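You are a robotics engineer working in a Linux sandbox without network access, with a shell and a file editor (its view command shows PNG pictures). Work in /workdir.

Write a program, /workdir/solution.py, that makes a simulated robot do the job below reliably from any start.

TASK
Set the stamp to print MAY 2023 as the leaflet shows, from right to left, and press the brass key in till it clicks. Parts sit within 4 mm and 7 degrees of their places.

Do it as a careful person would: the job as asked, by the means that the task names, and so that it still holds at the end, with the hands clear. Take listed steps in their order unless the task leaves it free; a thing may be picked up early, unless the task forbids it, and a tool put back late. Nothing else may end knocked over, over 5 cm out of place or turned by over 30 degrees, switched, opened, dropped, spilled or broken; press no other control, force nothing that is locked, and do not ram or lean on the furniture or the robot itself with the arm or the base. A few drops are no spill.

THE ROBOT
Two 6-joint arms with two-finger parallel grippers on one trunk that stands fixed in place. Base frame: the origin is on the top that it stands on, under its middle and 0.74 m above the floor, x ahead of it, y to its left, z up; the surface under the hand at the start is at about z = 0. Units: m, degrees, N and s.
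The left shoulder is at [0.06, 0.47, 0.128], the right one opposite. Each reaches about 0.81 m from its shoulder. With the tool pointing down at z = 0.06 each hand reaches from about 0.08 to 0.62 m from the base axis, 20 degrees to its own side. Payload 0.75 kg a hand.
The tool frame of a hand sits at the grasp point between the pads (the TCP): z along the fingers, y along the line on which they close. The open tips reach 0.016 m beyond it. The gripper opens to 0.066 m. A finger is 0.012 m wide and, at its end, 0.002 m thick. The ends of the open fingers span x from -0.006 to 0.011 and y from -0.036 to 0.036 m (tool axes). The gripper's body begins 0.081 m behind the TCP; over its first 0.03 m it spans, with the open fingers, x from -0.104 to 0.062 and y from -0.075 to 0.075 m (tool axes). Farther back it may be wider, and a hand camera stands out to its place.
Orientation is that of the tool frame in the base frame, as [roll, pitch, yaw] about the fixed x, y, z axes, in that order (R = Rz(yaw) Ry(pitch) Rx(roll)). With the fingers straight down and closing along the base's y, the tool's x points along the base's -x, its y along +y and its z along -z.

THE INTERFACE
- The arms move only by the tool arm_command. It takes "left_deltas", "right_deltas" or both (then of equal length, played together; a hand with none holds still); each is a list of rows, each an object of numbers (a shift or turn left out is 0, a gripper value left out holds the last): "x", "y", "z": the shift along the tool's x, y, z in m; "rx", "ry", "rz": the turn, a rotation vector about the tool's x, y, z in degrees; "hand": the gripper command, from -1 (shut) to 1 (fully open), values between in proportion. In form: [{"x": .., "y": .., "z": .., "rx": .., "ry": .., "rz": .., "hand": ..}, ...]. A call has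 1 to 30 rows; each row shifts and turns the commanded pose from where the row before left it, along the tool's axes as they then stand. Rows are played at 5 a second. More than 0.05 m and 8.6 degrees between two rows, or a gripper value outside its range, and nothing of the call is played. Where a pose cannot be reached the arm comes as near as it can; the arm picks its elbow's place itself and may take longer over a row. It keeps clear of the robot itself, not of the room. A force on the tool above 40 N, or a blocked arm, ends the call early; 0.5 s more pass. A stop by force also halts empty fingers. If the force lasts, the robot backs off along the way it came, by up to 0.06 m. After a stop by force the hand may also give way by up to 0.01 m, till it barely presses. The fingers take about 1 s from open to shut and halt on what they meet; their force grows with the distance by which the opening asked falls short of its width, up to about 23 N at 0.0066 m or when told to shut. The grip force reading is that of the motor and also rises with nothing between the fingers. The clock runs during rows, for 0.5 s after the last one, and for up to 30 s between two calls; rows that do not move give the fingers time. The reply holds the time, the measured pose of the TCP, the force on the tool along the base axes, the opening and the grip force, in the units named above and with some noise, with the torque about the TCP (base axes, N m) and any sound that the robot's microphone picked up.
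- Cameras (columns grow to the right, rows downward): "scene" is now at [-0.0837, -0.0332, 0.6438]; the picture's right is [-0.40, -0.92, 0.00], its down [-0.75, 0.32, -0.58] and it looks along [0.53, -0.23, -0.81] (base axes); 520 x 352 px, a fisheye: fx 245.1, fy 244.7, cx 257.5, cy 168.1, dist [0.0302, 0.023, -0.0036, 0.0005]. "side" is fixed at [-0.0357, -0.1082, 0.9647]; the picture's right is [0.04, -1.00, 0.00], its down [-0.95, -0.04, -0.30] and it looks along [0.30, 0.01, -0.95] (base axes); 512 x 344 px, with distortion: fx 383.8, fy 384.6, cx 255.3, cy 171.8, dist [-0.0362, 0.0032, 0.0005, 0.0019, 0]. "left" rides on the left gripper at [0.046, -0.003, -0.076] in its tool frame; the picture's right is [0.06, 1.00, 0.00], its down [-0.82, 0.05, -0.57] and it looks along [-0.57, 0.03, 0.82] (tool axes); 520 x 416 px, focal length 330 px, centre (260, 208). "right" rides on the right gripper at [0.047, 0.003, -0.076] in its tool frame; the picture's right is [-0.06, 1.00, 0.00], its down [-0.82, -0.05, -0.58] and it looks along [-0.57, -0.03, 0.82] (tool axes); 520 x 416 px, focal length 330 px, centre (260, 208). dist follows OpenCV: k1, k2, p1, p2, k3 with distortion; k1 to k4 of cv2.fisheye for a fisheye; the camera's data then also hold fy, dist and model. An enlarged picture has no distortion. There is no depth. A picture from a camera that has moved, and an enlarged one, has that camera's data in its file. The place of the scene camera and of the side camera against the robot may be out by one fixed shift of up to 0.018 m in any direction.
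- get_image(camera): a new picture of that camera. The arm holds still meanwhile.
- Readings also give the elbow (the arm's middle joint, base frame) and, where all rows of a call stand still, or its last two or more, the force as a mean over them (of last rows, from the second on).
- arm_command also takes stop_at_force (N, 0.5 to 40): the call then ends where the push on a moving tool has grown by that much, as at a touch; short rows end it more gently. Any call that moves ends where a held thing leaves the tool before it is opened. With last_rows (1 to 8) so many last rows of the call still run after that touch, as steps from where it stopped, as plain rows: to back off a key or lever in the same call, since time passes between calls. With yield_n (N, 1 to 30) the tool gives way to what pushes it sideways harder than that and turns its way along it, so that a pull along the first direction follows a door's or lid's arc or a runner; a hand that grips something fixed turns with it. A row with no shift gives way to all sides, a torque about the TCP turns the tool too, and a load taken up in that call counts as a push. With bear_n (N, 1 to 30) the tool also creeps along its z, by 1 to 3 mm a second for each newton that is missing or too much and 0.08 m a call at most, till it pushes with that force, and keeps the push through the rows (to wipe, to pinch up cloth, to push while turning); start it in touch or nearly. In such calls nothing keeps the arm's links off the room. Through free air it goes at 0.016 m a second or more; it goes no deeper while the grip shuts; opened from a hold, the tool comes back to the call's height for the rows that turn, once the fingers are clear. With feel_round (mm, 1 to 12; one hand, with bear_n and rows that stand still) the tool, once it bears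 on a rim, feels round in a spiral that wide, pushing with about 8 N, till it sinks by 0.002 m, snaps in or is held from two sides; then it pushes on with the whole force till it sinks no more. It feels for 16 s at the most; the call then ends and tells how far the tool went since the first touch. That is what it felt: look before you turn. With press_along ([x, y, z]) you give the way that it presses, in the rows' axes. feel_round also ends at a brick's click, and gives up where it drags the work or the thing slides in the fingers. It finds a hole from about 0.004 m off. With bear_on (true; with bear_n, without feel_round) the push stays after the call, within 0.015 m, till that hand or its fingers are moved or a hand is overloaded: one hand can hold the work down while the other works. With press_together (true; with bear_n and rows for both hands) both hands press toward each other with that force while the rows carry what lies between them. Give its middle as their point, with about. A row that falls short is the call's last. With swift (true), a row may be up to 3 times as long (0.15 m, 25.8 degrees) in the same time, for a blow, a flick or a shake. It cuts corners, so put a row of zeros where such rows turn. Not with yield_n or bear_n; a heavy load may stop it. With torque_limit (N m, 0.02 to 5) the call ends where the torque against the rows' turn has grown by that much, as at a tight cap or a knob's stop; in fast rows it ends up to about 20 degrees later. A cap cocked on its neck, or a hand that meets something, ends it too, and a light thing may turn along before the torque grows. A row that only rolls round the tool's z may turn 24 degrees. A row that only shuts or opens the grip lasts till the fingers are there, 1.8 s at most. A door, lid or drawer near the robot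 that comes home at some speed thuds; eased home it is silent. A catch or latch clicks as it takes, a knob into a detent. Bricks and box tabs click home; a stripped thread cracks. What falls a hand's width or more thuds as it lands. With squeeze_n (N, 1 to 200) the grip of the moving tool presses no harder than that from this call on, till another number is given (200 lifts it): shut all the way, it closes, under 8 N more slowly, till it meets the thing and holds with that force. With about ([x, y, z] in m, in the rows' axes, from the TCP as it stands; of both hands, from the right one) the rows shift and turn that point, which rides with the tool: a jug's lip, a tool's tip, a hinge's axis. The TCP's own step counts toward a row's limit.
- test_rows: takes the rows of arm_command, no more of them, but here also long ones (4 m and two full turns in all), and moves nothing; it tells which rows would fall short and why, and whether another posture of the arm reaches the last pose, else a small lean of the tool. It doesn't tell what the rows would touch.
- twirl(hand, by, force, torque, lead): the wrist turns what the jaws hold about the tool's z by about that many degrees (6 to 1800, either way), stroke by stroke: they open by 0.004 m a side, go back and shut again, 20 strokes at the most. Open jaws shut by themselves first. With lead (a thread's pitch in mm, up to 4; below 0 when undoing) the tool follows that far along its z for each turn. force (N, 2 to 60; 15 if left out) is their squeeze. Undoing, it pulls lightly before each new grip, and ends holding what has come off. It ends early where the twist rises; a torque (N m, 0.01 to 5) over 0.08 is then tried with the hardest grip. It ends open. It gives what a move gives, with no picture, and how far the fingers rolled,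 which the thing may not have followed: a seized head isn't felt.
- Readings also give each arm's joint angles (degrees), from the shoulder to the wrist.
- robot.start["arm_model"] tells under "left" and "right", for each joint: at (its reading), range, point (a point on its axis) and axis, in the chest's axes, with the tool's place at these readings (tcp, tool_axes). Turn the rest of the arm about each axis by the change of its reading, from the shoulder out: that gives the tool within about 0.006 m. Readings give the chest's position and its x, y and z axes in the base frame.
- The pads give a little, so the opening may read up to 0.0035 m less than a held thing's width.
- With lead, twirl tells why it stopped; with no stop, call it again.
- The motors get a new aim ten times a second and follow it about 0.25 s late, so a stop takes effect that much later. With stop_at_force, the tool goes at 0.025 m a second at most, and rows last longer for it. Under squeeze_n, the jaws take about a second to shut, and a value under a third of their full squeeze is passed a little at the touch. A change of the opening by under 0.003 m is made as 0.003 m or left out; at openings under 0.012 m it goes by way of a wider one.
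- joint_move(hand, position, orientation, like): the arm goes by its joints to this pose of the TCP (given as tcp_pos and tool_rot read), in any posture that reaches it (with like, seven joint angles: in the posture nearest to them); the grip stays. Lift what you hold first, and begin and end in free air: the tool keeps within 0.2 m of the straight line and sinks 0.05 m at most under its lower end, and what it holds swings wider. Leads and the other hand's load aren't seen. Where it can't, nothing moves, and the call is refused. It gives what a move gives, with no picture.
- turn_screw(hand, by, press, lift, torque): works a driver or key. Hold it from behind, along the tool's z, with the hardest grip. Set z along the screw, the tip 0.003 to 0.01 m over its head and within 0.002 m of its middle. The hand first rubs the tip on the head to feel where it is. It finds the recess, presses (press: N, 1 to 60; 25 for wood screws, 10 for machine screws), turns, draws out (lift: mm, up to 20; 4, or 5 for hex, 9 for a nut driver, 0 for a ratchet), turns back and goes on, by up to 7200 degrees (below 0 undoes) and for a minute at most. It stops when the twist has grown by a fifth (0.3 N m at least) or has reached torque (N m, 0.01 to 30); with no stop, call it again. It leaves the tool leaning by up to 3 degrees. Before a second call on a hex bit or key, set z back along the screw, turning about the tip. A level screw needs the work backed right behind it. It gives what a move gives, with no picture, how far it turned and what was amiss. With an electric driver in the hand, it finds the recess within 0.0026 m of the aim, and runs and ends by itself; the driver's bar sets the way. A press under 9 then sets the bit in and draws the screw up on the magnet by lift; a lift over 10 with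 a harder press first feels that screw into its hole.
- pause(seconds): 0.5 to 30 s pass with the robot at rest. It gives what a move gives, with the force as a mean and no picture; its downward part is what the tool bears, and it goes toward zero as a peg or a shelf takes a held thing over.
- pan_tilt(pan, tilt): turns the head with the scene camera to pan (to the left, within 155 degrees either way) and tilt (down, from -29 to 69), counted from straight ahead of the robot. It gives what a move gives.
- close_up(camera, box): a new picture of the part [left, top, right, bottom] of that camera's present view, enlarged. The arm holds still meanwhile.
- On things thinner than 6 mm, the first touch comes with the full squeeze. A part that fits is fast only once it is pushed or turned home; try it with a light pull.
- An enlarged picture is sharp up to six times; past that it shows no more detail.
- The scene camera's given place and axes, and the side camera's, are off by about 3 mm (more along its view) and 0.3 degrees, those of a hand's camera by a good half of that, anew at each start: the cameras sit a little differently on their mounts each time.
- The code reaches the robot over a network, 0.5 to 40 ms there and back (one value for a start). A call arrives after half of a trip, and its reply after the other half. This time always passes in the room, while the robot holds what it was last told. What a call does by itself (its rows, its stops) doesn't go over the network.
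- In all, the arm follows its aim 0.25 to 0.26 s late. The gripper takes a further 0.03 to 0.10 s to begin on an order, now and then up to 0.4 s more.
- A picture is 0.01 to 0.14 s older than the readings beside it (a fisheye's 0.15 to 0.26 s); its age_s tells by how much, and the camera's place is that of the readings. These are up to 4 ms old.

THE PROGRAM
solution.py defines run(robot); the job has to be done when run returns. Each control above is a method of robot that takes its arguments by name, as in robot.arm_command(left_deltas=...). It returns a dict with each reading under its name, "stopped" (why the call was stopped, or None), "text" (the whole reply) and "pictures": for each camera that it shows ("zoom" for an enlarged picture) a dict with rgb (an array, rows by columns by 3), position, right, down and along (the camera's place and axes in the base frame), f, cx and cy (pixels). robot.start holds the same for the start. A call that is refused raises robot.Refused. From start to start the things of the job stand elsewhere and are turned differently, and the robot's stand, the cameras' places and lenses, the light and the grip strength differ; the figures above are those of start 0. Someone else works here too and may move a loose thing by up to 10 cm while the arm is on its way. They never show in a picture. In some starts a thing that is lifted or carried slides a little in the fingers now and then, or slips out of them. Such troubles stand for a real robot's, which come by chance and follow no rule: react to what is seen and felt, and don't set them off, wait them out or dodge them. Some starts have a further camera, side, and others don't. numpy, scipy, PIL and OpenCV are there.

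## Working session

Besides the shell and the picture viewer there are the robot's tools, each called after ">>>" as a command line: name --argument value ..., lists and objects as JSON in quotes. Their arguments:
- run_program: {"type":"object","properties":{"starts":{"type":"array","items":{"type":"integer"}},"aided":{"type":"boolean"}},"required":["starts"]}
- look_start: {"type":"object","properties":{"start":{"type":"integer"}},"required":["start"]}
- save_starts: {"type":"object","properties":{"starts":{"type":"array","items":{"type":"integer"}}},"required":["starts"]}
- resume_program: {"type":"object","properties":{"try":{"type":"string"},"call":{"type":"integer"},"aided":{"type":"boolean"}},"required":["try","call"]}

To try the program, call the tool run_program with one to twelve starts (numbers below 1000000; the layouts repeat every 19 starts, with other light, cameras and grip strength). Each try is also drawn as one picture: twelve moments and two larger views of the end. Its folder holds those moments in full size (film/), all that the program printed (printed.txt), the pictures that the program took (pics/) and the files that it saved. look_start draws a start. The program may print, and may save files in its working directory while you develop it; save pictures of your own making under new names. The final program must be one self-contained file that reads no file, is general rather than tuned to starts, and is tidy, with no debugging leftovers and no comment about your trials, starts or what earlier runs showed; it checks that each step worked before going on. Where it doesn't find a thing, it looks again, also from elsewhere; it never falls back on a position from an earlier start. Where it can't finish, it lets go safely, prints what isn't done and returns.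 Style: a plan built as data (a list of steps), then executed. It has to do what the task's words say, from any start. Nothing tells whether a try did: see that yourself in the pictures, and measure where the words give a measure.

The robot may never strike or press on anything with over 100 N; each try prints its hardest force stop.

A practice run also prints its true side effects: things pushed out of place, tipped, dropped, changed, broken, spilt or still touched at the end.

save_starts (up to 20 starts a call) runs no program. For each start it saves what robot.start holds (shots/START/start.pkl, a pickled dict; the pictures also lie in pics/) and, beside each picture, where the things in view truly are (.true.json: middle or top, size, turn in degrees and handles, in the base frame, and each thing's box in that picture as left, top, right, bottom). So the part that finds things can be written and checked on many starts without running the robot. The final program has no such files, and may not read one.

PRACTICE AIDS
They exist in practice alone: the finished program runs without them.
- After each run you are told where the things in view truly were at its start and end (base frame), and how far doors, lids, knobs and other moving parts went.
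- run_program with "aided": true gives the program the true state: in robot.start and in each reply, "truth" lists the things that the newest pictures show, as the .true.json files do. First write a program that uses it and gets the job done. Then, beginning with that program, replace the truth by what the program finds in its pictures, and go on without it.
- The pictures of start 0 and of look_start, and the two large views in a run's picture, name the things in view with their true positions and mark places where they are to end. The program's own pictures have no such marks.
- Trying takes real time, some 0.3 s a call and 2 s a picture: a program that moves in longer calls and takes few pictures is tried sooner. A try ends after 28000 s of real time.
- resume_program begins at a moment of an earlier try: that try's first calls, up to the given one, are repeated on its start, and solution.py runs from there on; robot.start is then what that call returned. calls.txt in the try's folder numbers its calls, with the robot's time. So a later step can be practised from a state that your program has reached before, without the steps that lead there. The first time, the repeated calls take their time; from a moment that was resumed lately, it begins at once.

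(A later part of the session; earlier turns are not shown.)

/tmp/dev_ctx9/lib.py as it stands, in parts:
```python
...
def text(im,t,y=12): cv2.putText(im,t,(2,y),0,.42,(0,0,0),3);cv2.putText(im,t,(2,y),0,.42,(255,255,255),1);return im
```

```bash
cd /workdir/dev; wc -l p*.py; cat p8_job.py
```

```text
   16 p0_head.py
  115 p1_geometry.py
  161 p2_view.py
  172 p3_bench.py
  395 p4_parts.py
   84 p5_hand.py
  294 p6_arm.py
  179 p7_plan.py
  521 p8_job.py
 1937 total


# ---------------------------------------------------------------- the job

NEAR_TILES = [(x, y) for x in (0.125, -0.065) for y in (0.27, 0.09, -0.09, -0.27)]
FAR_TILES = [(0.3, y) for y in (0.36, 0.18, 0, -0.18, -0.36)] + [(x, y) for x in (0.125, -0.065) for y in (0.45, -0.45)]
# Where a hand looks to learn its errors: the point (y toward its own side), and the camera's heading and slope.
CALIBRATION_VIEWS = [((0.0, 0.03), 90, 20), ((0.04, 0.03), 20, 40), ((0.05, 0.06), -50, 15),
                     ((0.09, 0.22), -80, 40), ((0.0, 0.22), 170, 25), ((0.0, 0.05), 130, 45)]


class Failure(Exception):
    """The job cannot be finished."""


class Listener:
    """The robot, with a note of what its microphone picks up in any call."""

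    def __init__(self, robot):
        self.robot, self.start, self.sounds = robot, robot.start, ""

    def __getattr__(self, control):
        def call(**arguments):
            try:
                reply = getattr(self.robot, control)(**arguments)
            except self.robot.Refused as refusal:
                raise Setback(f"{control} was refused: {refusal}") from refusal
            self.sounds += str(reply.get("heard", ""))
            return reply
        return call

    @property
    def clicked(self):
        return "snap" in self.sounds or "click" in self.sounds


def sight_lines(arm, tips, point):
    """The directions in which the camera sees a point from these poses of the tip."""
    return unit(point - (tips @ inverse(arm.fingers))[:, :3, 3])


class Job:
    def __init__(self, robot):
        self.robot = Listener(robot)
        self.arms = [Arm(self.robot, "right"), Arm(self.robot, "left")]
        self.active = None      # the arm at work; the other one is at rest
        self.held = None        # the part in its fingers, in the frame of its tip
        self.plan, self.may_insert = None, False        # its way to the row, and whether it was read standing upright
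        self.leaflet, self.loose, self.placed = [], [], []
        self.taken = []         # places where something unseen was felt
        self.misses = []        # places where nothing could be fetched
        self.row_touched = False        # whether the row has been touched since it was last looked at

    # What stands where

    @property
    def base(self):
        """The robot's base frame on the bench."""
        return np.mean([arm.ends(arm.errors)[0] @ inverse(arm.shoulder) for arm in self.arms], 0)

    def obstacles(self, but=None):
        parts = [part.box for part in self.loose + self.placed if part is not but]
        return [CRADLE, *HOLDER, *self.leaflet, *robot_boxes(self.base), *parts]

    def terrain(self, but=None):
        return Terrain(self.obstacles(but) + [SLATE], self.base)

    def see(self, arm, held=None):
        return arm.see([part.box for part in self.loose + self.placed], held)

    def scene_view(self, point, half=42):
        """An enlargement of the head's fisheye picture round a point of the slate's level."""
        ray = unit(carry(inverse(self.head), [*point, SLATE_TOP]))
        middle = np.array([self.lens["cx"], self.lens["cy"]]) + self.lens["f"] * np.arccos(ray[2]) * unit(ray[:2])
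        middle = np.clip(middle, half, np.array(self.lens["rgb"].shape[1::-1]) - half)
        box = [int(edge) for edge in np.r_[middle - half, middle + half]]
        return View(self.robot.close_up(camera="scene", box=box)["pictures"]["zoom"], self.head)

    def find_bench(self):
        """Finds the slate with the holder, and the leaflet behind them."""
        for arm in self.arms[::-1]:
            arm.go_by_joints(arm.rest)
        for pan, tilt in (0, 60), (-20, 52), (20, 52):
            self.robot.pan_tilt(pan=pan, tilt=tilt)
            self.lens = self.robot.get_image(camera="scene")["pictures"]["scene"]
            self.head = camera_pose(self.lens)
            overview = self.scene_view((0.28, 0.0), 160)
            self.head = inverse(find_slate(overview)) @ self.head
            views = [self.scene_view(point) for point in NEAR_TILES]
            T = align(views, np.eye(4), bench_model(), spread(15, 1), [40, 20, 10, 5, 3, 2]).T
            fit = align(views, T, bench_model(rails=True), spread(15, 1), [2, 2])
            if fit.support > 0.5:
                break
        else:
            raise Failure("the slate with the holder is not to be seen")
        self.head = inverse(fit.T) @ self.head
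        for view in views + [overview]:
            view.T = self.head
        self.tint = np.median([tint for tint in map(slate_tint, views) if tint is not None], 0)
        overview.log -= self.tint
        self.leaflet = [box for box in [find_leaflet(overview)] if box]
        base = self.head @ inverse(camera_pose(self.lens))
        middle = inverse(base)[:3, 3] * [1, 1, 0]
        for arm in self.arms:
            arm.base = spin(2, turn_vector(base[:3, :3])[2]) @ pose(-middle)

    def calibrate(self, side):
        """Lets a hand look at the bench from several sides, to learn how its readings are out."""
        arm = next(arm for arm in self.arms if arm.side == side)
        mirror = np.sign(arm.shoulder[1, 3])
        for (x, y), heading, slope in CALIBRATION_VIEWS:
            point = np.array([x, mirror * y, 0.03])
            line = (spin(2, -mirror * heading * DEG) @ spin(1, -slope * DEG))[:3, :3] @ -Z
            with contextlib.suppress(Setback):
                self.look_at(arm, point, 0.115,
                             lambda tips: 8 * (1 - sight_lines(arm, tips, point) @ line) - 3 * tips[:, 2, 2])
        if len(arm.sightings) < 3 or arm.tint is None or not arm.fingers_seen:
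            raise Failure(f"the {side} hand's camera does not find the bench and the fingers")

    def survey(self, tiles=NEAR_TILES):
        """Finds the loose parts with the head's camera."""
        self.use(None)
        views = [self.scene_view(point) for point in tiles]
        for view in views:
            view.log -= self.tint
        earlier, self.loose = self.loose, [part for part in self.loose if on_holder(part)]
        self.loose += loose_parts(views, self.obstacles())
        for part, before in itertools.product(self.loose, earlier):
            part.recall(before)

    # Moving about

    def use(self, arm):
        """Makes room for this arm by sending the other one to rest."""
        if self.active not in (None, arm):
            self.active.travel(self.active.tip_at(self.active.rest), self.terrain())
        self.active = arm

    def look_at(self, arm, point, distance, wish):
        self.use(arm)
        terrain = self.terrain()
        for tip in viewpoints(arm, point, distance, terrain, wish)[:20]:
            if arm.can_visit(tip, terrain, FULL_OPENING):
                arm.travel(tip, terrain)
                if arm.opening < FULL_OPENING - MM:
                    arm.open_to(FULL_OPENING)
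                return self.see(arm)
        raise Setback(f"the {arm.side} hand has no place to look from")

    def close_look(self, arm, point, radius, wish):
        return arm.zoom(self.look_at(arm, point, 0.05 + radius, wish), point, radius)

    def search_tile(self, x, y):
        """Looks for loose parts round a point with the nearer hand's camera."""
        view = self.close_look(self.arms[int(y > 0)], np.array([x, y, SLATE_TOP]), 0.1, lambda tips: 0)
        self.loose += loose_parts([view], self.obstacles())

    def search_channel(self, name):
        """Looks for a part that has fallen into the channel, or over in it."""
        point = np.array([0, (self.row_end + CHANNEL_END) / 2, RAIL_TOP])
        arm = self.active or self.arms[1]
        view = self.close_look(arm, point, CHANNEL_END - point[1] + 25 * MM,
                               lambda tips: 8 * np.linalg.norm(sight_lines(arm, tips, point) - unit(-Y - 2 * Z), axis=1))
        self.loose = [part for part in self.loose if not on_holder(part)]
        part = part_in_channel(view, name, self.row_end, self.obstacles())
        self.loose += [part] if part and part.score > 0.3 else []

    def likeliest(self, name):
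        """The loose part that is most likely the named one. While there is none, it is sought from ever more places."""
        def merit(part):
            misses = sum(np.linalg.norm(part.place - place) < 10 * MM for place in self.misses) * (not part.handled)
            doubt = max(0.35 - part.score, 0) + 0.15 * misses
            return part.odds.get(name, -1) + 0.1 * part.upright + 0.3 * on_holder(part) - doubt
        searches = [(self.survey,), (self.survey, NEAR_TILES + FAR_TILES), (self.search_channel, name),
                    *((self.search_tile, *tile) for tile in NEAR_TILES + FAR_TILES)]
        while max(map(merit, self.loose), default=-1) < -0.3:
            if not searches:
                raise Failure(f"no {name} is to be seen within reach")
            search, *arguments = searches.pop(0)
            with contextlib.suppress(Setback):
                search(*arguments)
        return max(self.loose, key=merit)

    def inspect(self, arm, part, near):
        """Reads a part afresh from close by, with the hand near a pose or, failing that, from another side."""
        joints, tried = arm.joints_for(near), np.zeros(3)

        def wish(tips):
            lines = sight_lines(arm, tips, part.place)
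            return (0.3 * np.linalg.norm(arm.joints_for(tips) - joints, axis=1)
                    + 5 * np.maximum(0.55 - np.abs(lines @ part.T[:3, 2]), 0) + 15 * np.maximum(lines @ tried - 0.8, 0))
        for _ in range(2):
            view = self.close_look(arm, part.place, 40 * MM, wish)
            seen = identify(view, part.place, 10 * MM, self.obstacles(part), part)
            if seen and (seen.score > 0.25 or part.handled and seen.name == part.name and seen.overlaps(part)):
                seen.recall(part)
                self.loose[self.loose.index(part)] = seen
                return seen
            tried = unit(part.place - view.eye)
        raise self.missed(part, "is not where it was")

    def missed(self, part, why):
        """Notes that nothing came of a part's place, so that others are tried first."""
        self.misses.append(part.place)
        return Setback(f"the {part.name} {why}")

    # Handling a part

    @property
    def row_end(self):
        """Where the row of the parts that are set ends on the left."""
        return -CHANNEL_END + sum(part.size[1] + 0.1 * MM for part in self.placed)

    def planner(self, part):
        """Plans the way of a part to its slot: the next place of the row or, for the key, the channel's left end."""
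        y = CHANNEL_END - part.size[1] / 2 if part.name == "key" else self.row_end + part.size[1] / 2
        slot = Part(part.name, pose([0, y, FLOOR + part.size[2] / 2]))
        slot.reversible = part.reversible
        return Planner(self.arms, slot, self.terrain(part), self.obstacles(part), self.taken)

    def fetch(self, name):
        """Goes to the part that seems to be the named one and, if a close look bears that out, picks it up."""
        part = self.likeliest(name)
        if not on_holder(part):
            choice = next(self.planner(part).choices(part), None)
            if choice is None:
                raise self.missed(part, "is out of reach")
            part = self.inspect(choice.arm, part, part.T @ choice.grip)
        if part.name == name or not part.upright and part.odds.get(name, -1) > -0.3:
            self.pick(part)

    def pick(self, part):
        self.plan = self.planner(part)
        for _, arm, grip, opening in itertools.islice(self.plan.choices(part), 30):
            self.use(arm)
            if arm.can_visit(part.T @ grip, self.plan.terrain, opening):
                break
        else:
            raise self.missed(part, "is out of reach")
        arm.travel(raised(part.T @ grip), self.terrain())
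        arm.open_to(opening)
        arm.settle(shifted(part.T @ grip, 30 * MM * Z), 2 * MM, 6 * MM, 6 * MM)
        view = self.see(arm)
        screens = [SLATE] + self.plan.obstacles
        part.T = fit_resting(view, part.T, part.size, screens, 1.5)
        if edge_score(view, part.T, part.size, screens) < 0 and not on_holder(part):
            raise Setback(f"the {part.name} is not where it was")
        arm.settle(part.T @ grip, 0.8 * MM)
        arm.open_to(0)
        if np.abs(grip[:3, 1]).max() < np.cos(5 * DEG):     # a skewed grip: the part has turned and is to be read anew
            part.T = squared(part.T, arm.tip[:3, 1] * [1, 1, 0])
            arm.open_to(opening)
            return arm.rise()
        width = np.abs(grip[:3, 1]) @ part.size
        felt = arm.opening + arm.give
        if abs(felt - width) > 1.6 * MM:
            arm.open_to(max(opening, felt + 5 * MM))
            self.loose.remove(part)
            raise Setback(f"the fingers did not shut on the {part.name}")
        if part.name not in PLAIN:
            arm.give += 0.5 * (width - felt)
        elif abs(felt - width) > abs(felt + width - DEPTH - PLAIN_HEIGHT) + 0.2 * MM and not on_holder(part):
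            arm.open_to(opening)
            arm.rise()
            part.reorient(turn(np.pi / 2 * Y))
            part.guess_top()
            return self.pick(part)
        self.loose.remove(part)
        view = self.see(arm, Part(part.name, inverse(arm.tip) @ part.T))
        T = arm.tip @ between_pads(inverse(arm.tip) @ part.T)
        T = fit_resting(view, pose(T[:3, 3], part.T[:3, :3]), part.size, screens, 1)
        self.held = Part(part.name, between_pads(inverse(arm.tip) @ T), scored(view, part.name, T, screens).score)
        self.may_insert = part.upright
        if on_holder(part):
            self.withdraw()
        arm.rise()
        self.view_held()

    def withdraw(self):
        """Draws the held part out of the channel, keeping it off its neighbour, which it would drag along."""
        arm = self.active
        depth = max(RAIL_TOP - self.held.box.moved(arm.tip).corners()[:, 2].min(), 0)
        self.row_touched = True
        arm.creep([0, 1 * MM, depth + 2 * MM], [0, 6 * MM, depth + 9 * MM])

    def view_held(self):
        """Sees where the held part is in the fingers now. Tells whether it has slid."""
        arm, before = self.active, self.held
        view = self.see(arm, before)
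        if arm.opening < 4 * MM:
            raise Setback(f"the {before.name} slipped out of the fingers")
        self.held = fit_held(view, arm.tip, before, self.obstacles())
        slide = twist_between(before.T, self.held.T)
        return np.linalg.norm(slide[:3]) > 2 * MM or np.linalg.norm(slide[3:]) > 4 * DEG

    def put(self):
        """Takes the held part to its slot or, if this grip will not do for that, to the slate."""
        arm = self.active
        for _ in range(5):
            grip = inverse(self.held.T)
            for T, is_slot in self.plan.targets(arm, grip, self.may_insert)[:30]:
                if arm.can_visit(T @ grip, self.plan.terrain, arm.opening):
                    break
            else:
                raise Failure(f"there is no place for the {self.held.name}")
            arm.travel(raised(shifted(T @ grip, 6 * MM * is_slot * Y)), self.plan.terrain)
            (self.insert if is_slot else self.set_down)(T)
            if not self.held:
                return
            arm.rise()
        raise Failure(f"the {self.held.name} cannot be put down")

    def let_go(self, T):
        """Opens the fingers and lifts the hand. Gives the part that is left at T."""
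        part, width = Part(self.held.name, T, 1.0), np.abs(self.held.T[1, :3]) @ self.held.size
        part.handled, part.reversible = True, self.plan.slot.reversible
        self.active.open_to(width + 14 * MM)
        self.held = None
        self.active.rise()
        return part

    def set_down(self, T):
        """Sets the held part down at T, unless it has slid in the fingers or something is in the way."""
        arm = self.active
        arm.settle(shifted(T @ inverse(self.held.T), 25 * MM * Z), 3 * MM, 6 * MM, 6 * MM)
        if self.view_held():
            return
        if arm.lower(shifted(T @ inverse(self.held.T), -0.5 * MM * Z)) < 6 * MM:
            self.loose.append(self.let_go(T))
        else:
            self.taken.append(Box(T, [30 * MM] * 3))
            self.plan = self.planner(self.plan.slot)

    def insert(self, T):
        """Lowers the held part into the channel a little beside its slot at T, and slides it home."""
        arm, width = self.active, self.held.size[1]
        end = self.row_end + sum(part.short for part in self.placed[-1:])
        gap = min(3 * MM, 0.4 * (CHANNEL_END - end - width))
        entry = end + gap + width / 2 - T[1, 3]
        over = RAIL_TOP - FLOOR + 3 * MM

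        def tip(left, up, ahead=0.0):
            return shifted(T, [ahead, left, up]) @ inverse(self.held.T)
        self.may_insert = False
        arm.settle(tip(entry + 4 * MM, over + 22 * MM), 2 * MM, 5 * MM, 5 * MM)
        self.view_held()
        for ahead in (0, 0.6 * MM, -0.6 * MM):
            arm.settle(tip(entry + 2 * MM, over + 4 * MM), 1.5 * MM, 3 * MM, 3 * MM)
            self.view_held()
            if self.plan.insert_costs(arm, inverse(self.held.T)[None], 0).min() == np.inf:
                return self.withdraw()
            self.row_touched = True
            arm.settle(tip(entry, over, ahead), np.array([0.4 * MM, max(gap / 2, 0.5 * MM)]), 3 * MM, 2 * MM, tries=6)
            felt = arm.lower(tip(entry, -0.5 * MM, ahead))
            self.view_held()
            seen = twist_between(T, arm.tip @ self.held.T)[2]
            if (felt + seen) / 2 < 4.5 * MM or self.robot.clicked:
                for _ in range(3):
                    way = twist_between(arm.tip, tip(-1.5 * MM * np.sign(entry), 0))[1]
                    if way * entry < 0 and not self.robot.clicked:
                        arm.shift(np.r_[0, way, 0, 0, 0, 0], 3 * MM)
                self.placed.append(self.let_go(pose(self.plan.slot.place, np.round(T[:3, :3]))))
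                return
            self.withdraw()

    def stands(self, part):
        """Whether the row's last part is seen to stand in its place, or so near that the next one will push it home."""
        arm, screens = self.active or self.arms[1], self.obstacles(part)
        play = np.clip(CHANNEL_END - self.row_end - SIZES["key"][1], 2.2 * MM, 3.5 * MM)

        def bears_out(view):
            fits = (fit_resting(view, shifted(part.T, short * MM * Y), part.size, screens, 1.5) for short in (0, 1.5, 3))
            seen = max((scored(view, part.name, T, screens) for T in fits), key=lambda seen: seen.score)
            part.short = max(seen.place[1] - part.place[1] - 1 * MM, 0)
            return seen.score > (0.15 if part.name in PLAIN else 0.4) and np.linalg.norm(seen.place - part.place) < play
        if self.active and np.linalg.norm(arm.tip[:2, 3] - part.place[:2]) < 15 * MM:
            if bears_out(arm.zoom(self.see(arm), part.place, 40 * MM)):
                return True
        return bears_out(self.close_look(arm, part.place, 40 * MM, lambda tips: 8 * np.linalg.norm(
            sight_lines(arm, tips, part.place) - unit(-Y - 2 * Z), axis=1)))

    def check_row(self):
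        """Looks at the end of the row. A part that does not stand in its place is taken for loose again."""
        if self.placed and not self.robot.clicked and not self.stands(self.placed[-1]):
            part = self.placed.pop()
            print(f"The {part.name} does not stand in its place; setting it again")
            self.search_channel(part.name)
        self.row_touched = False

    def recover(self):
        """Lifts the hand after a setback and, unless it still holds its part, looks the bench over."""
        arm, held = self.active, self.held
        if held and arm.opening > 4 * MM:
            if CRADLE.distance(arm.tip[:3, 3]) < 50 * MM:
                self.withdraw()
            arm.rise()
            self.view_held()
            return
        self.held = None
        if arm:
            arm.rise()
        if held and CRADLE.distance(arm.tip[:3, 3] * [1, 1, 0]) < 40 * MM:
            self.row_touched = True
            self.search_channel(held.name)
        self.survey()

    def fill_row(self, count):
        """Brings one part after another into the row until this many stand there."""
        upset = False
        for _ in range(24):
            try:
                if upset:
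                    self.recover()
                if not self.held:
                    self.fetch(ROW[len(self.placed)])
                if self.held:
                    self.robot.sounds = ""
                    self.put()
                if self.row_touched:
                    self.check_row()
                upset = False
            except Setback as setback:
                print(f"{setback}; looking again")
                upset = True
            if len(self.placed) == count:
                return
        raise Failure(f"the {ROW[len(self.placed)]} could not be set")

    def lock(self):
        """Presses the key in. Its ends look alike but it latches only one way up, so without a click it is turned over."""
        for _ in range(4):
            for _ in range(2):
                if not self.robot.clicked:
                    with contextlib.suppress(Setback):
                        self.press_key()
            if self.robot.clicked:
                return
            print("The key does not click; turning it over")
            key = self.placed.pop()
            key.reorient(turn(np.pi * X) if key.T[2, 2] > 0 else np.eye(3))
            key.reversible = False
            self.loose.append(key)
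            self.fill_row(len(ROW))
        raise Failure("the key does not click")

    def press_key(self):
        """Pushes on the key with the shut fingertips, harder and harder, till it clicks."""
        block, key = self.placed[-2:]
        tips = shifted(HAND_POSES.reshape(-1, 4, 4), key.place + key.size[2] / 2 * Z)
        room = block.box.distance(carry(tips, finger_points(0, (0, 3, 6, 9)))).min(-1)
        terrain = self.terrain()
        costs = np.array([hand_costs(arm, tips, terrain) + 0.2 * np.linalg.norm(arm.joints_for(tips) - arm.joints, axis=1)
                          for arm in self.arms]) + penalty(room, 1 * MM, 3.5 * MM) + 20 * (1 + tips[:, 2, 2])
        for k, i in zip(*np.unravel_index(np.argsort(costs, None)[:20], costs.shape)):
            arm, tip = self.arms[k], tips[i]
            self.use(arm)
            if arm.can_visit(tip, terrain, 0):
                break
        else:
            raise Failure("no hand can get at the key")
        arm.travel(raised(tip), terrain)
        arm.open_to(0)
        arm.settle(shifted(tip, 14 * MM * Z), 1.5 * MM, 4 * MM, 4 * MM)
        self.see(arm)
        arm.settle(shifted(tip, 4 * MM * Z), 0.8 * MM, 3 * MM, 3 * MM)
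        arm.shift(twist_between(arm.tip, shifted(tip, -2 * MM * Z)), 4 * MM)
        for _ in range(8):
            if self.robot.clicked or arm.force[2] > 26:
                break
            arm.bear(2.5, tip)
        arm.follow([arm.joints - SAG], 6 * MM)
        arm.rise()
        arm.open_to(FULL_OPENING)

    def finish(self):
        """Sets down what is still held, on the slate or else where the hand is, and takes the hands away."""
        arm, self.may_insert = self.active, False
        if self.held:
            with contextlib.suppress(Failure, Setback):
                self.put()
        if self.held:
            arm.lower(shifted(arm.tip, -arm.tip[2, 3] * Z))
            self.let_go(arm.tip @ self.held.T)
        if arm:
            arm.rise()
        self.use(None)


def squared(T, line):
    """T turned about its origin till its nearest axis points along a line."""
    axis = T[:3, :3] @ AXES[np.argmax(AXES @ T[:3, :3].T @ line)]
    return nudged(T, np.r_[0, 0, 0, np.cross(axis, line)])


def between_pads(T):
    """The pose of a part in the tip frame as the shutting fingers leave it: midway and square between them."""
    return squared(shifted(T, -T[1, 3] * Y), Y)


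PLAN = [
    ("find the holder", Job.find_bench),
    ("calibrate the left hand", Job.calibrate, "left"),
    ("calibrate the right hand", Job.calibrate, "right"),
    ("find the parts", Job.survey),
    *((f"set the {name}", Job.fill_row, count) for count, name in enumerate(ROW, 1)),
    ("press the key in", Job.lock),
    ("take the hands away", Job.finish),
]


def run(robot):
    job = Job(robot)
    for number, (title, step, *arguments) in enumerate(PLAN):
        try:
            step(job, *arguments)
        except Exception as trouble:        # whatever went wrong, the hands are to be left empty and clear
            print(f"Stopped: {trouble}. Not done: {', '.join(title for title, *_ in PLAN[number:])}.")
            with contextlib.suppress(Failure, Setback):
                job.finish()
            return
    print("The stamp is set to MAY 2023 and locked.")
```

View /workdir/runs/042_start1023/film.png

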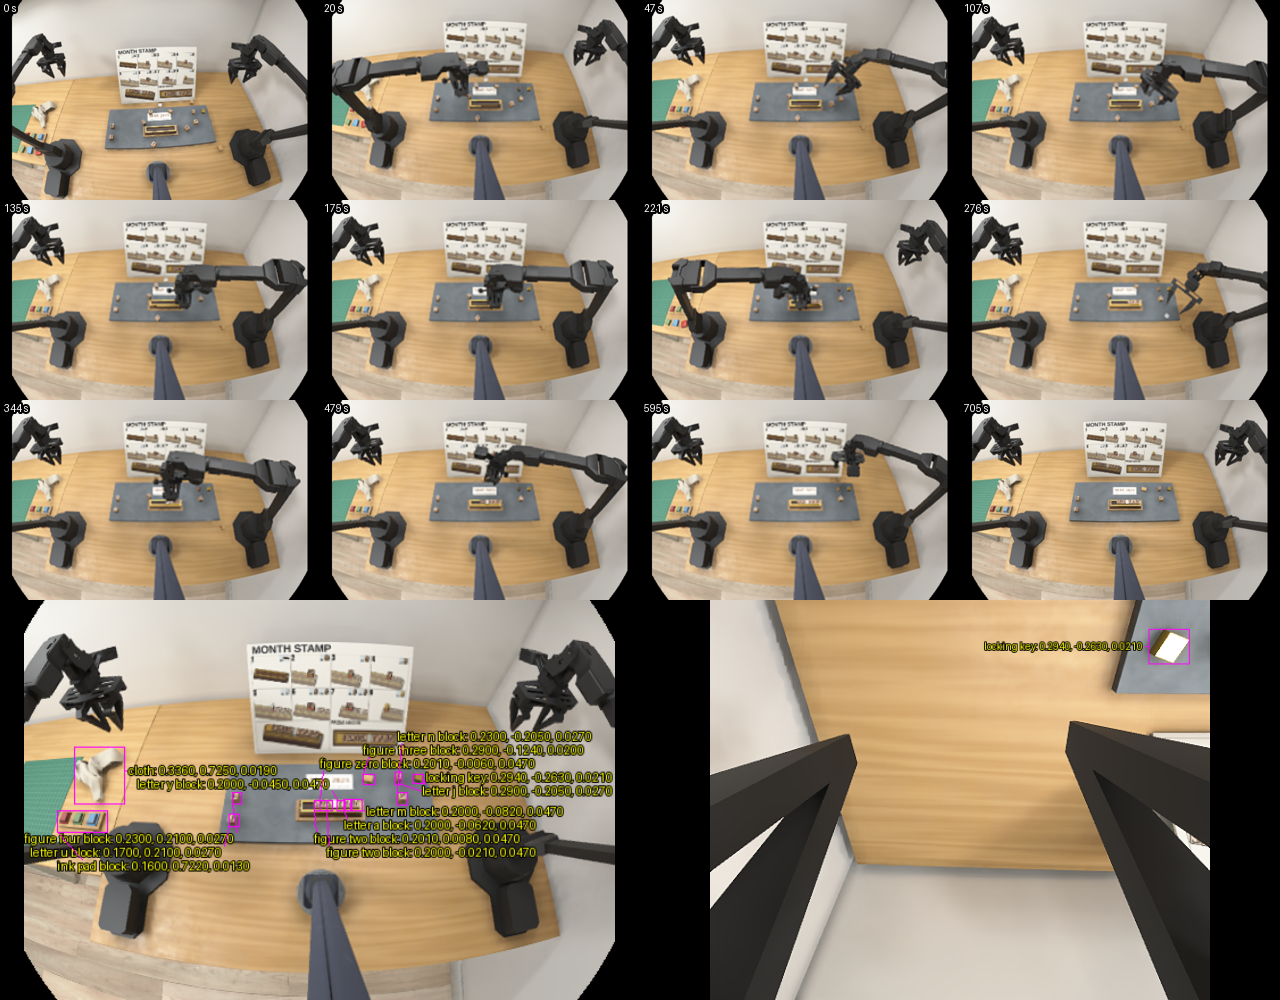

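```bash
cd /workdir; cat dev/p4_parts.py; ls runs/042_start1023/pics | grep png | tail -70 | tr '\n' ' '
```

```text
# ---------------------------------------------------------------- telling the parts apart
# A part's frame is at its middle: x toward the top of its character, z out of the printing face.

DEPTH, BLOCK_HEIGHT, PLAIN_HEIGHT, RELIEF = 20 * MM, 24.8 * MM, 21 * MM, 1.2 * MM
WIDTHS = {"M": 20.9, "A": 17.6, "Y": 16.4, "2": 13.5, "0": 14, "3": 12.5, "J": 12.5, "N": 20, "U": 17.6, "4": 16.4,
          "spacer": 9, "key": 14}
PLAIN = ("spacer", "key")
ROW = ("M", "A", "Y", "spacer", "2", "0", "2", "3", "key")
SIZES = {name: np.array([DEPTH, width * MM, PLAIN_HEIGHT if name in PLAIN else BLOCK_HEIGHT])
         for name, width in WIDTHS.items()}
SQUARE_TURNS = np.round(Rotation.create_group("O").as_matrix())
HALF_TURNS = [np.diag(signs) for signs in ((1.0, 1, 1), (-1, -1, 1), (1, -1, -1), (-1, 1, -1))]
AXES = np.vstack([np.eye(3), -np.eye(3)])
CORNERS = np.array(list(itertools.product((-1, 1), repeat=3)))
BOX_EDGES = np.array([(a, b) for a, b in itertools.combinations(CORNERS, 2) if np.sum(a != b) == 1])

# The raised characters as the blocks show them (mirrored), one cell to a millimetre.
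TYPEFACE = {
    "MAY203": """
    ..+++++.......+####.. .......++++....... .+++++..+++++++. .....++++++... ......++++.... .....+++++..
    ..#####.......####+.. .......####....... ..###...+#####+. ...+########.. ...+######+... ...#######..
    ...####+.....+####... .......####+...... ...##....####... ..+###+...##.. ..+###..###+.. ..+##+...#..
    ...#####.....#####... ......+#####...... ...+#....###+... ..####....+#.. ..###+..####.. ..###....#+.
    ...#####+....#####... ......###+##...... ....#+..####.... ..###+........ .+###+..+###+. ..###.......
    ...#####+...+#####... ......###+.#+..... ....##..###+.... ..####........ .####+..+####. ..###+......
    ...###++#...###+##... .....+###..##..... .....#+####..... ..+###........ .####...+####. ..+###+.....
    ...###+.#+.+###.+#... .....###+..+#+.... .....#####+..... ...###+....... .####+..+####. ...#####....
    ...###..+#.###+.+#... ....+####..+#+.... ......####...... ....###....... .####+..+####. ..+###++....
    ...###..+#####..+#... ....+#########.... ......####...... .....+##...... .####...+####. ..###.......
    ...###...####+..+#... ....####++++##+... ......###+...... ......+##..... .####+..+####. .+##+.......
    ...###...+###+..+#... ...+###+.....#+... ......###+...... .......+##+... .+###+..+###+. .###+.....+.
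    ...###....###...+#... ...####......##... ......###+...... ........+##+.. ..####..+###.. .+###....+#.
    ...###....##+...+#... ...####......+#+.. ......####...... .+##########.. ..+###..###... ..###+...##.
    ..+####+..+#...+###.. ..#####+....+###.. ....++####+..... .+##########+. ...+######.... ..+#######+.
    .+#####+...+...++++.. ..++++++....++++.. ....+++++++..... ..++++++++++.. .....+++...... ....+++++...
    """,
    "JNU4": """
    .+######.... ..#+++#+.....+++++.. .+++++...+####+++. ...+##+.........
    .+#####+.... ..+###+.....+#####.. .+####....+#####+. ...+###+........
    ...###+..... ....#+.....+####+... ...#+......+###... ...+####........
    ...###+..... ....#.....+#####+... ...#+......+###... ...+#####.......
    ...###+..... ....#.....######+... ...#+......+###... ...+#####+......
    ...###+..... ....#....####++#+... ...#+......+###... ...+###++#+.....
    ...###+..... ....#...####+.+#.... ...#+......+###... ...+###+.+#.....
    ...###+..... ....#..+###+...#.... ...#+......+###... ...+###+..+#....
    ...###+..... ....#++###+....#.... ...#+......+###... ...+###+...#+...
    ...###+..... ....######.....#.... ...#+......+###... ...+###+...+#+..
    ...###+..... ....#####......#.... ...#+......+###... ..############..
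    ...###+..... ....####+......#.... ...#+......+###... ..############+.
    ...###+..++. ....###+.......#.... ...+#.....+####... ..+###########..
    ...+###..#+. ....##+.......+#+... ....##+..+####+... ...+###+........
    ....######+. ....##.......+###+.. .....########+.... ...+###+........
    .....++#++.. ....+........++++#.. ......+++#++...... ....+#+.........
    """,
}
GLYPHS = {name: np.pad(np.float32([[".+#".index(cell) / 2 for cell in row] for row in art.split()[i::len(names)]]),
                       ((2, 2), (0, 0)))
          for names, art in TYPEFACE.items() for i, name in enumerate(names)}

# Every box that a part at rest presents, and the parts and square turns that give it.
SHAPES = {}
for _name, _R in itertools.product(SIZES, SQUARE_TURNS):
    SHAPES.setdefault(tuple(np.abs(_R) @ SIZES[_name]), []).append((_name, _R))

GLARE = np.log(200)      # metal that is brighter than this shows no colour of its own
Face = namedtuple("Face", "normal area roughness colour")


class Part:
    def __init__(self, name, T, score=0.0):
        self.name, self.T, self.score = name, T, score
        self.size = SIZES[name]
        self.odds = {name: 0.0}     # by name, how far the best reading as that part falls behind this one
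        self.handled = False        # whether the fingers have shown which way round it is
        self.reversible = name == "key"     # whether either end may be its top
        self.short = 0.0        # in the row, how far at least it was seen to stand short of its place

    @property
    def place(self):
        return self.T[:3, 3]

    @property
    def box(self):
        return Box(self.T, self.size)

    @property
    def upright(self):
        return (abs(self.T[2, 2]) if self.reversible else self.T[2, 2]) > 0.7

    def overlaps(self, other):
        return other.box.distance(carry(self.T, np.vstack([CORNERS, AXES]) * 0.35 * self.size)).min() < 0

    def reorient(self, R):
        """Takes the part, still resting where it is, to be turned by R in its own frame."""
        lowest = self.box.corners()[:, 2].min()
        self.T = self.T @ pose(axes=R)
        self.T[2, 3] += lowest - self.box.corners()[:, 2].min()

    def guess_top(self):
        """The spacer's ends look alike. Its top is the upper one or, where it has toppled off the slate, the outer one."""
        offset = self.place - SLATE.T[:3, 3]
        outward = unit(offset - np.clip(offset, -SLATE.half, SLATE.half)) * (level_of(self.place) == 0)
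        if self.name == "spacer" and self.T[:3, 2] @ (Z + outward) < 0:
            self.reorient(turn(np.pi * X))

    def recall(self, earlier):
        """A plain part looks the same several ways round: it keeps the way in which the fingers left it."""
        if self.name in PLAIN and earlier.name == self.name and earlier.handled:
            turns = SQUARE_TURNS[SQUARE_TURNS[:, 1, 1] != 0]
            likeness = (self.T[:3, :3] @ turns * earlier.T[:3, :3]).sum((1, 2))
            if likeness.max() > 2.2:
                self.reorient(turns[likeness.argmax()])
                self.handled, self.reversible = True, earlier.reversible


def facing(size, eye):
    """Which edges of a box show from an eye given in the box's frame."""
    middles = BOX_EDGES.mean(1)
    graze = 0.05 * np.linalg.norm(eye, axis=-1)[..., None, None]
    return ((middles != 0) & (middles * eye[..., None, :] > size / 2 + graze)).any(-1)


def box_model(size, screens=()):
    def model(view, T):
        shown = BOX_EDGES[facing(size, carry(inverse(T), view.eye))] * (size / 2 - 0.1 * MM)
        return edges_of([(a, b, ANY) for a, b in shown], 1.2 * MM), screens
    return model


def edge_maps(view, count):
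    """For count directions, how much each pixel looks like a sharp edge that runs that way."""
    sharp = view.log - cv2.GaussianBlur(view.log, (0, 0), 3)
    dx, dy = (cv2.Sobel(sharp, -1, *order, scale=1 / 8) for order in ((1, 0), (0, 1)))
    maps = []
    for angle in np.arange(count) * np.pi / count:
        across = np.linalg.norm(dy * np.cos(angle) - dx * np.sin(angle), axis=-1)
        along = np.linalg.norm(dx * np.cos(angle) + dy * np.sin(angle), axis=-1)
        strength = np.maximum(across - 1.5 * along, 0)
        maps.append(np.where(view.blind, 0, strength / (strength + 0.015) - 0.3))
    return np.array(maps, np.float32)


def rough_boxes(view, point, reach):
    """For each shape, its best pose within reach of a point: (score, shape, pose), the best first."""
    step, count = 0.7 * MM, 16
    patch = view.around(point, reach + 28 * MM, step)
    span = round(reach / step)
    shifts = np.stack(np.meshgrid(*[np.arange(-span, span + 1)] * 2), -1)
    windows = sliding_window_view(edge_maps(patch, count), shifts.shape[:2], (1, 2))
    middle = patch.project(point)
    found = []
    for shape, level in itertools.product(SHAPES, (0.0, SLATE_TOP)):
        size = np.array(shape)
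        places = patch.on_level(middle + shifts, level + size[2] / 2)
        gap = SLATE.distance(places * [1, 1, 0] + [0, 0, SLATE_TOP - 1 * MM])
        allowed = gap < 1 * MM if level else gap > size[:2].min() / 2 - 2 * MM
        if not allowed.any():
            continue
        poses = pose(places[span, span]) @ spin(2, np.arange(-45, 45, 6) * DEG)
        ends = patch.project(carry(poses, BOX_EDGES.reshape(-1, 3) * size / 2)).reshape(-1, 12, 2, 2)
        shown = facing(size, (inverse(poses) @ np.r_[patch.eye, 1])[:, :3])
        run = ends[:, :, 1] - ends[:, :, 0]
        way = np.round(np.arctan2(run[..., 1], run[..., 0]) / np.pi * count).astype(int) % count
        at = ends[:, :, :1] + np.linspace(0.1, 0.9, 5)[:, None] * run[:, :, None] - span
        at = np.clip(np.round(at), 0, np.array(windows.shape[2:0:-1]) - 1).astype(int)
        weight = shown * np.linalg.norm(run, axis=-1) * step / 5
        score = np.einsum("ye,yesij->yij", weight.astype(np.float32), windows[way[..., None], at[..., 1], at[..., 0]])
        yaw, i, j = np.unravel_index(np.where(allowed, score, -1).argmax(), score.shape)
        found.append((score[yaw, i, j], shape, pose(places[i, j], poses[yaw, :3, :3])))
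    return sorted(found, key=lambda f: -f[0])


def edge_score(view, T, size, screens):
    """How well a box's edges lie on edges of the picture; a perfect match of 0.1 m of edge counts 1."""
    edges, points, pixels, normals = view.trace(T, *box_model(size, screens)(view, T))
    if len(points) < 10:
        return -1.0
    scale = view.f / view.depth(T[:3, 3])
    width = max(0.3 * MM * scale, 0.7)
    offset, strength = view.nearest_edges(pixels, normals, edges.kind, 2 * width)
    match = strength / (strength + 0.04) * np.exp(-0.5 * (offset / width) ** 2)
    length = np.linalg.norm(view.project(points + 1.2 * MM * edges.along @ T[:3, :3].T) - pixels, axis=1) / scale
    return np.sum(length * (match - 0.3)) / 0.07


def fit_resting(view, T, size, screens, play):
    """The pose of a box that lies flat, from a pose T that is good to about play mm."""
    reaches = np.maximum(np.array([min(play + 0.5, 1.6), 0.9, 0.6]) * MM * view.f / view.depth(T[:3, 3]), 1.5)
    doubt = spread([play, play, 0.15], [0.2, 0.2, 2 + 2 * play])
    return align([view], T, box_model(size, screens), doubt, reaches).T


def glyph_poses(view, point, reach):
    """For each character, the pose of the standing block within reach of a point that matches it best."""
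    span = np.arange(1, -1.001, -1 / round(reach / MM + 10)) * round(reach / MM + 10) * MM
    best = {}
    for level, yaw in itertools.product((0.0, SLATE_TOP), np.arange(0, 360, 6) * DEG):
        z = level + BLOCK_HEIGHT + RELIEF
        frame = pose(view.on_level(view.project(point), z)) @ spin(2, yaw)
        places = carry(frame, grid(span, span, 0))
        ink = -view.sample(view.project(places)).mean(-1)
        for name, glyph in GLYPHS.items():
            match = cv2.matchTemplate(ink, glyph[1:-1, 1:-1], cv2.TM_CCOEFF_NORMED)
            _, score, _, (j, i) = cv2.minMaxLoc(match)
            place = (places[i, j] + places[i + 17, j + glyph.shape[1] - 3]) / 2
            if level_of(place) == level and score > best.get((name, level), (0.5,))[0]:
                best[name, level] = score, name, pose(place - (RELIEF + BLOCK_HEIGHT / 2) * Z, frame[:3, :3])
    return sorted(best.values(), key=lambda b: -b[0])


def faces_of(view, T, size, screens):
    """The faces of a box that show: normal, area as seen (1 for 20 mm square), roughness and colour."""
    eye = carry(inverse(T), view.eye)
    for axis, side in itertools.product(range(3), (-1, 1)):
        normal = side * np.eye(3)[axis]
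        slant = normal @ unit(eye - normal * size / 2)
        if slant < 0.12:
            continue
        spans = [[side * s / 2] if k == axis else np.arange(1.5 * MM - s / 2, s / 2 - 1.4 * MM, MM)
                 for k, s in enumerate(size)]
        points = carry(T, np.stack(np.meshgrid(*spans, indexing="ij"), -1).squeeze())
        pixels = view.project(points)
        seen = view.shows(pixels) & ~np.any([box.hides(view.eye, points) for box in screens], 0)
        if seen.mean() > 0.2:
            colour = view.sample(pixels)
            detail = np.linalg.norm(colour - cv2.GaussianBlur(colour, (0, 0), 2.5), axis=-1)[seen]
            area = slant * seen.mean() * size.prod() / size[axis] / DEPTH ** 2
            yield Face(normal, area, np.mean(detail / (detail + 0.1)), np.median(colour[seen], 0))


def glyph_match(view, name, T):
    """Correlation of a block's printing face with its character."""
    glyph = cv2.resize(GLYPHS[name][1:-1, 1:-1], None, fx=2, fy=2)
    xs, ys = ((n + 1 - 2 * np.arange(n + 2)) * 0.25 * MM for n in glyph.shape)
    ink = -view.sample(view.project(carry(T, grid(xs, ys, BLOCK_HEIGHT / 2 + 0.7 * RELIEF)))).mean(-1)
    return cv2.matchTemplate(ink, glyph, cv2.TM_CCOEFF_NORMED).max()


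def colour_doubt(name, faces):
    """How badly the colours of the plain faces suit brass, steel or wood."""
    doubts = []
    for face in faces:
        red, green, blue = face.colour
        yellow, warm = 2 * green - red - blue, red - blue
        if name == "key":
            doubts.append((0.22 - yellow) / 0.08 * (face.colour.min() < GLARE))
        elif name == "spacer":
            doubts.append((warm - 0.22) / 0.15)
        else:
            doubts.append(max((yellow - 0.18) / 0.08, (0.3 - warm) / 0.15))
    return np.average(np.clip(doubts + [0], 0, 1), weights=[face.area for face in faces] + [0.01])


def readings(view, T, size, options, screens):
    """Scores a box at T as each of the options, which are a part's name and its square turn in the box."""
    edges, faces = edge_score(view, T, size, screens), list(faces_of(view, T, size, screens))
    for name, R in options:
        part = Part(name, T @ pose(axes=R), edges)
        plain = [face for face in faces if name in PLAIN or face.normal @ R[:, 2] < 0.5]
        for face in faces:
            if any(face is other for other in plain):
                part.score -= 1.5 * face.area * max(face.roughness - 0.2, 0)
            else:
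                inked = min(face.roughness - 0.5, 0)
                part.score += face.area * (2 * (glyph_match(view, name, part.T) - 0.6) + inked)
        part.score -= 0.6 * colour_doubt(name, plain)
        if name not in PLAIN and R[2, 2] < 0.5:
            part.score -= 0.15 * (R[2, 2] < -0.5) + 0.05 * (name not in ROW)
        part.score -= 0.2 * (name in PLAIN and abs(R[2, 0]) > 0.5)
        yield part


def scored(view, name, T, screens=()):
    """The named part at T, with a score for how well the picture bears that out."""
    return next(readings(view, T, SIZES[name], [(name, np.eye(3))], screens))


def identify(view, point, reach, screens, expected=None):
    """The likeliest part within reach of a point, or None."""
    boxes = [(tuple(SIZES[name]), T, 0.4) for _, name, T in glyph_poses(view, point, reach)[:4]]
    rough = rough_boxes(view, point, reach)
    boxes += [(shape, T, 3) for _, shape, T in rough if SHAPES[shape][0][0] in GLYPHS][:10]
    for name in PLAIN:      # their depth and height are so alike that each box is tried both ways round
        shapes = [shape for shape in SHAPES if SHAPES[shape][0][0] == name]
        for _, shape, T in [box for box in rough if box[1] in shapes][:5]:
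            boxes += [(like, shifted(T, (like[2] - shape[2]) / 2 * Z), 3)
                      for like in shapes if np.allclose(like, shape, atol=2 * MM)]
    if expected:
        R = SQUARE_TURNS[np.argmax((SQUARE_TURNS * expected.T[:3, :3]).sum((1, 2)))]
        boxes.append((tuple(np.abs(R) @ expected.size), expected.T @ pose(axes=R.T), 1.5))
    parts, near = [], [SLATE] + [box for box in screens if box.distance(point) < 0.1]
    for shape, T, play in boxes:
        T = fit_resting(view, T, np.array(shape), near, play)
        core = carry(T, CORNERS * (np.array(shape) / 2 - 3 * MM))
        if all(box.distance(core).min() > 0 for box in near):
            parts += readings(view, T, np.array(shape), SHAPES[shape], near)
    return best_reading(parts)


def best_reading(parts):
    """The best of several readings of one thing, with the odds of the others; or None if none will do."""
    parts = sorted(parts, key=lambda part: part.score)
    if not parts or parts[-1].score < 0.15:
        return None
    best = parts[-1]
    best.odds = {part.name: part.score - best.score for part in parts}
    best.guess_top()
    return best


def part_in_channel(view, name, row_end, screens):
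    """The named part in the free end of the channel, where it may lean or hang on the rails; or None."""
    size, fits = SIZES[name], []
    reaches = np.array([2.5, 1.2, 0.7]) * MM * view.f / view.depth([0, row_end, RAIL_TOP])
    places, rolls = np.arange(row_end + 4 * MM, CHANNEL_END, 4 * MM), np.arange(0, 180, 15) * DEG
    for y, roll, lift in itertools.product(places, rolls, (0, 7 * MM)):
        T = pose(y * Y) @ spin(0, roll)
        T[2, 3] = FLOOR + lift + np.abs(T[2, :3]) @ size / 2
        T = align([view], T, box_model(size, screens), spread([0.5, 2, 2], [8, 1, 1]), reaches).T
        fits.append((edge_score(view, T, size, screens), T))
    fits.sort(key=lambda fit: -fit[0])
    options = [(name, R) for R in HALF_TURNS]
    return best_reading(part for _, T in fits[:12] for part in readings(view, T, size, options, screens))


def cover(mask, view, box):
    """Marks in a mask where a box shows."""
    corners = box.corners()
    corners = corners[view.depth(corners) > 0.01]
    if len(corners):
        cv2.fillConvexPoly(mask, cv2.convexHull(np.int32(np.clip(view.project(corners), -1e4, 1e4))), 1)


def stray_edges(view, screens):
    """The sharp edges of a picture that the bench does not explain, as a tensor of their direction."""
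    image = view.log - cv2.GaussianBlur(view.log, (0, 0), 3)
    slope = np.stack([cv2.Sobel(image, -1, *order, scale=1 / 8) for order in ((1, 0), (0, 1))], -1)
    tensor = np.einsum("ijca,ijcb->ijab", slope, slope)
    power = np.trace(tensor, axis1=2, axis2=3)
    grain = max(0.006 ** 2, 3 * np.median(power))
    tensor *= (np.clip(power / grain - 1, 0, 3) / 3 / (power + 1e-12))[..., None, None]
    for a, b, _ in rim(SLATE, 1, ANY) + rim(SLATE, -1, ANY):
        line = np.linspace(a, b, 20)
        pixels = view.project(line[view.depth(line) > 0.02])
        if len(pixels) > 1:
            along = unit(pixels[-1] - pixels[0])
            band = cv2.polylines(np.zeros_like(view.blind), [np.int32(pixels)], False, 1, 11) > 0
            tensor[band] *= (tensor[band] @ along @ along > 0.15)[:, None, None]
    known = view.blind.copy()
    for box in [LABEL, *screens]:
        cover(known, view, box)
    tensor[cv2.dilate(known, np.ones((9, 9))) > 0] = 0
    return tensor.reshape(*power.shape, 4)


def corner_strength(tensor, width):
    """How much edges run two ways within about this many pixels."""
    a, b, _, c = np.moveaxis(cv2.GaussianBlur(tensor, (0, 0), width, borderType=cv2.BORDER_CONSTANT), -1, 0)
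    return (a + c) / 2 - np.hypot((a - c) / 2, b)


def loose_parts(views, screens):
    """The parts that these pictures show, apart from the things that are given as screens."""
    def search(spot, screens):
        view = min(views, key=lambda v: np.abs(v.project(spot) - v.size / 2).max())
        return identify(view, spot, 16 * MM, screens) if view.shows(view.project(spot)) else None
    found = []      # the label's print would drown the edges of a part on it, so all of it is searched
    spots = grid(np.array([66, 94]) * MM, np.arange(-56, 57, 28) * MM, SLATE_TOP + 10 * MM).reshape(-1, 3)
    for part in sorted(filter(None, (search(spot, screens) for spot in spots)), key=lambda part: -part.score):
        if part.score > 0.25 and LABEL.distance(part.place * [1, 1, 0]) < 20 * MM and not any(map(part.overlaps, found)):
            found.append(part)
    tensors = [stray_edges(view, screens + [part.box for part in found]) for view in views]
    widths = [9 * MM * view.f / view.depth(view.on_level(view.size / 2, 0)) for view in views]
    strengths = [corner_strength(*pair) for pair in zip(tensors, widths)]
    for _ in range(5 * len(views)):
        k = np.argmax([strength.max() for strength in strengths])
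        _, strength, _, pixel = cv2.minMaxLoc(strengths[k])
        if strength < 0.04:
            break
        spot = views[k].on_level(pixel, level_of(views[k].on_level(pixel, 20 * MM)) + 12 * MM)
        part = search(spot, screens + [part.box for part in found])
        spent = [Box(pose(spot), [10 * MM] * 3)]
        if part:
            found.append(part)
            spent.append(Box(part.T, part.size + 5 * MM))
        for k, view in enumerate(views):
            mask = np.zeros(tensors[k].shape[:2], np.uint8)
            for box in spent:
                cover(mask, view, box)
            if mask.any():
                tensors[k][mask > 0] = 0
                strengths[k] = corner_strength(tensors[k], widths[k])
    return found
430_right.png 446_left.png 447_zoom.png 453_left.png 458_left.png 460_left.png 465_left.png 478_left.png 479_zoom.png 485_left.png 489_left.png 491_left.png 497_left.png 500_left.png 506_left.png 512_left.png 513_zoom.png 518_right.png 519_zoom.png 526_right.png 530_right.png 532_right.png 538_right.png 544_right.png 557_right.png 558_zoom.png 561_right.png 562_zoom.png 565_right.png 566_zoom.png 569_right.png 570_zoom.png 573_right.png 574_zoom.png 577_right.png 578_zoom.png 581_right.png 582_zoom.png 586_right.png 587_zoom.png 590_right.png 591_zoom.png 594_right.png 595_zoom.png 598_right.png 599_zoom.png 602_right.png 603_zoom.png 606_right.png 607_zoom.png 610_right.png 611_zoom.png 614_right.png 615_zoom.png 618_right.png 619_zoom.png 622_right.png 623_zoom.png 626_right.png 627_zoom.png 630_right.png 631_zoom.png 634_right.png 635_zoom.png 638_right.png 639_zoom.png 643_right.png 644_zoom.png 647_right.png 648_zoom.png 
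```

```bash
cd /workdir/runs/042_start1023/pics; python3 - <<'E'
from PIL import Image, ImageDraw
names="513_zoom 518_right 519_zoom 526_right 530_right 532_right 538_right 544_right 557_right 558_zoom 562_zoom 566_zoom 570_zoom 595_zoom 647_right 648_zoom".split()
W,H=400,320
m=Image.new('RGB',(W*4,H*4))
for i,n in enumerate(names):
    im=Image.open(n+'.png').convert('RGB'); im.thumbnail((W,H))
    ImageDraw.Draw(im).text((3,3),n,fill=(255,255,0))
    m.paste(im,((i%4)*W,(i//4)*H))
m.save('/tmp/m.png')
E
sed -n 470,530p ../calls.txt | tr '\n' ';'
```

```text
470 579.0 s get_image;471 579.2 s close_up;472 584.0 s arm_command;473 584.1 s test_rows;474 586.6 s arm_command;475 587.7 s arm_command;476 587.8 s get_image;477 587.9 s close_up;478 590.1 s test_rows;479 594.9 s arm_command;480 596.0 s arm_command;481 597.8 s arm_command;482 598.9 s arm_command;483 598.9 s get_image;484 600.4 s arm_command;485 601.6 s arm_command;486 602.5 s arm_command;487 602.5 s get_image;488 604.6 s arm_command;489 604.6 s get_image;490 604.8 s test_rows;491 609.3 s arm_command;492 613.9 s arm_command;493 615.6 s arm_command;494 617.0 s arm_command;495 617.1 s get_image;496 619.2 s arm_command;497 619.2 s test_rows;498 620.5 s arm_command;499 622.2 s arm_command;500 623.4 s arm_command;501 623.4 s get_image;502 624.6 s arm_command;503 625.8 s arm_command;504 626.9 s arm_command;505 628.1 s arm_command;506 629.2 s arm_command;507 630.4 s arm_command;508 631.3 s arm_command;509 633.2 s arm_command;510 634.7 s test_rows;511 640.8 s arm_command;512 641.9 s arm_command;513 642.0 s get_image;514 642.1 s close_up;515 643.9 s test_rows;516 644.7 s arm_command;517 644.7 s get_image;518 644.8 s close_up;519 646.3 s test_rows;520 647.1 s arm_command;521 647.1 s get_image;522 647.2 s close_up;523 648.8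 s test_rows;524 649.6 s arm_command;525 649.6 s get_image;526 649.7 s close_up;527 651.4 s test_rows;528 652.1 s arm_command;529 652.2 s get_image;530 652.3 s close_up;
```

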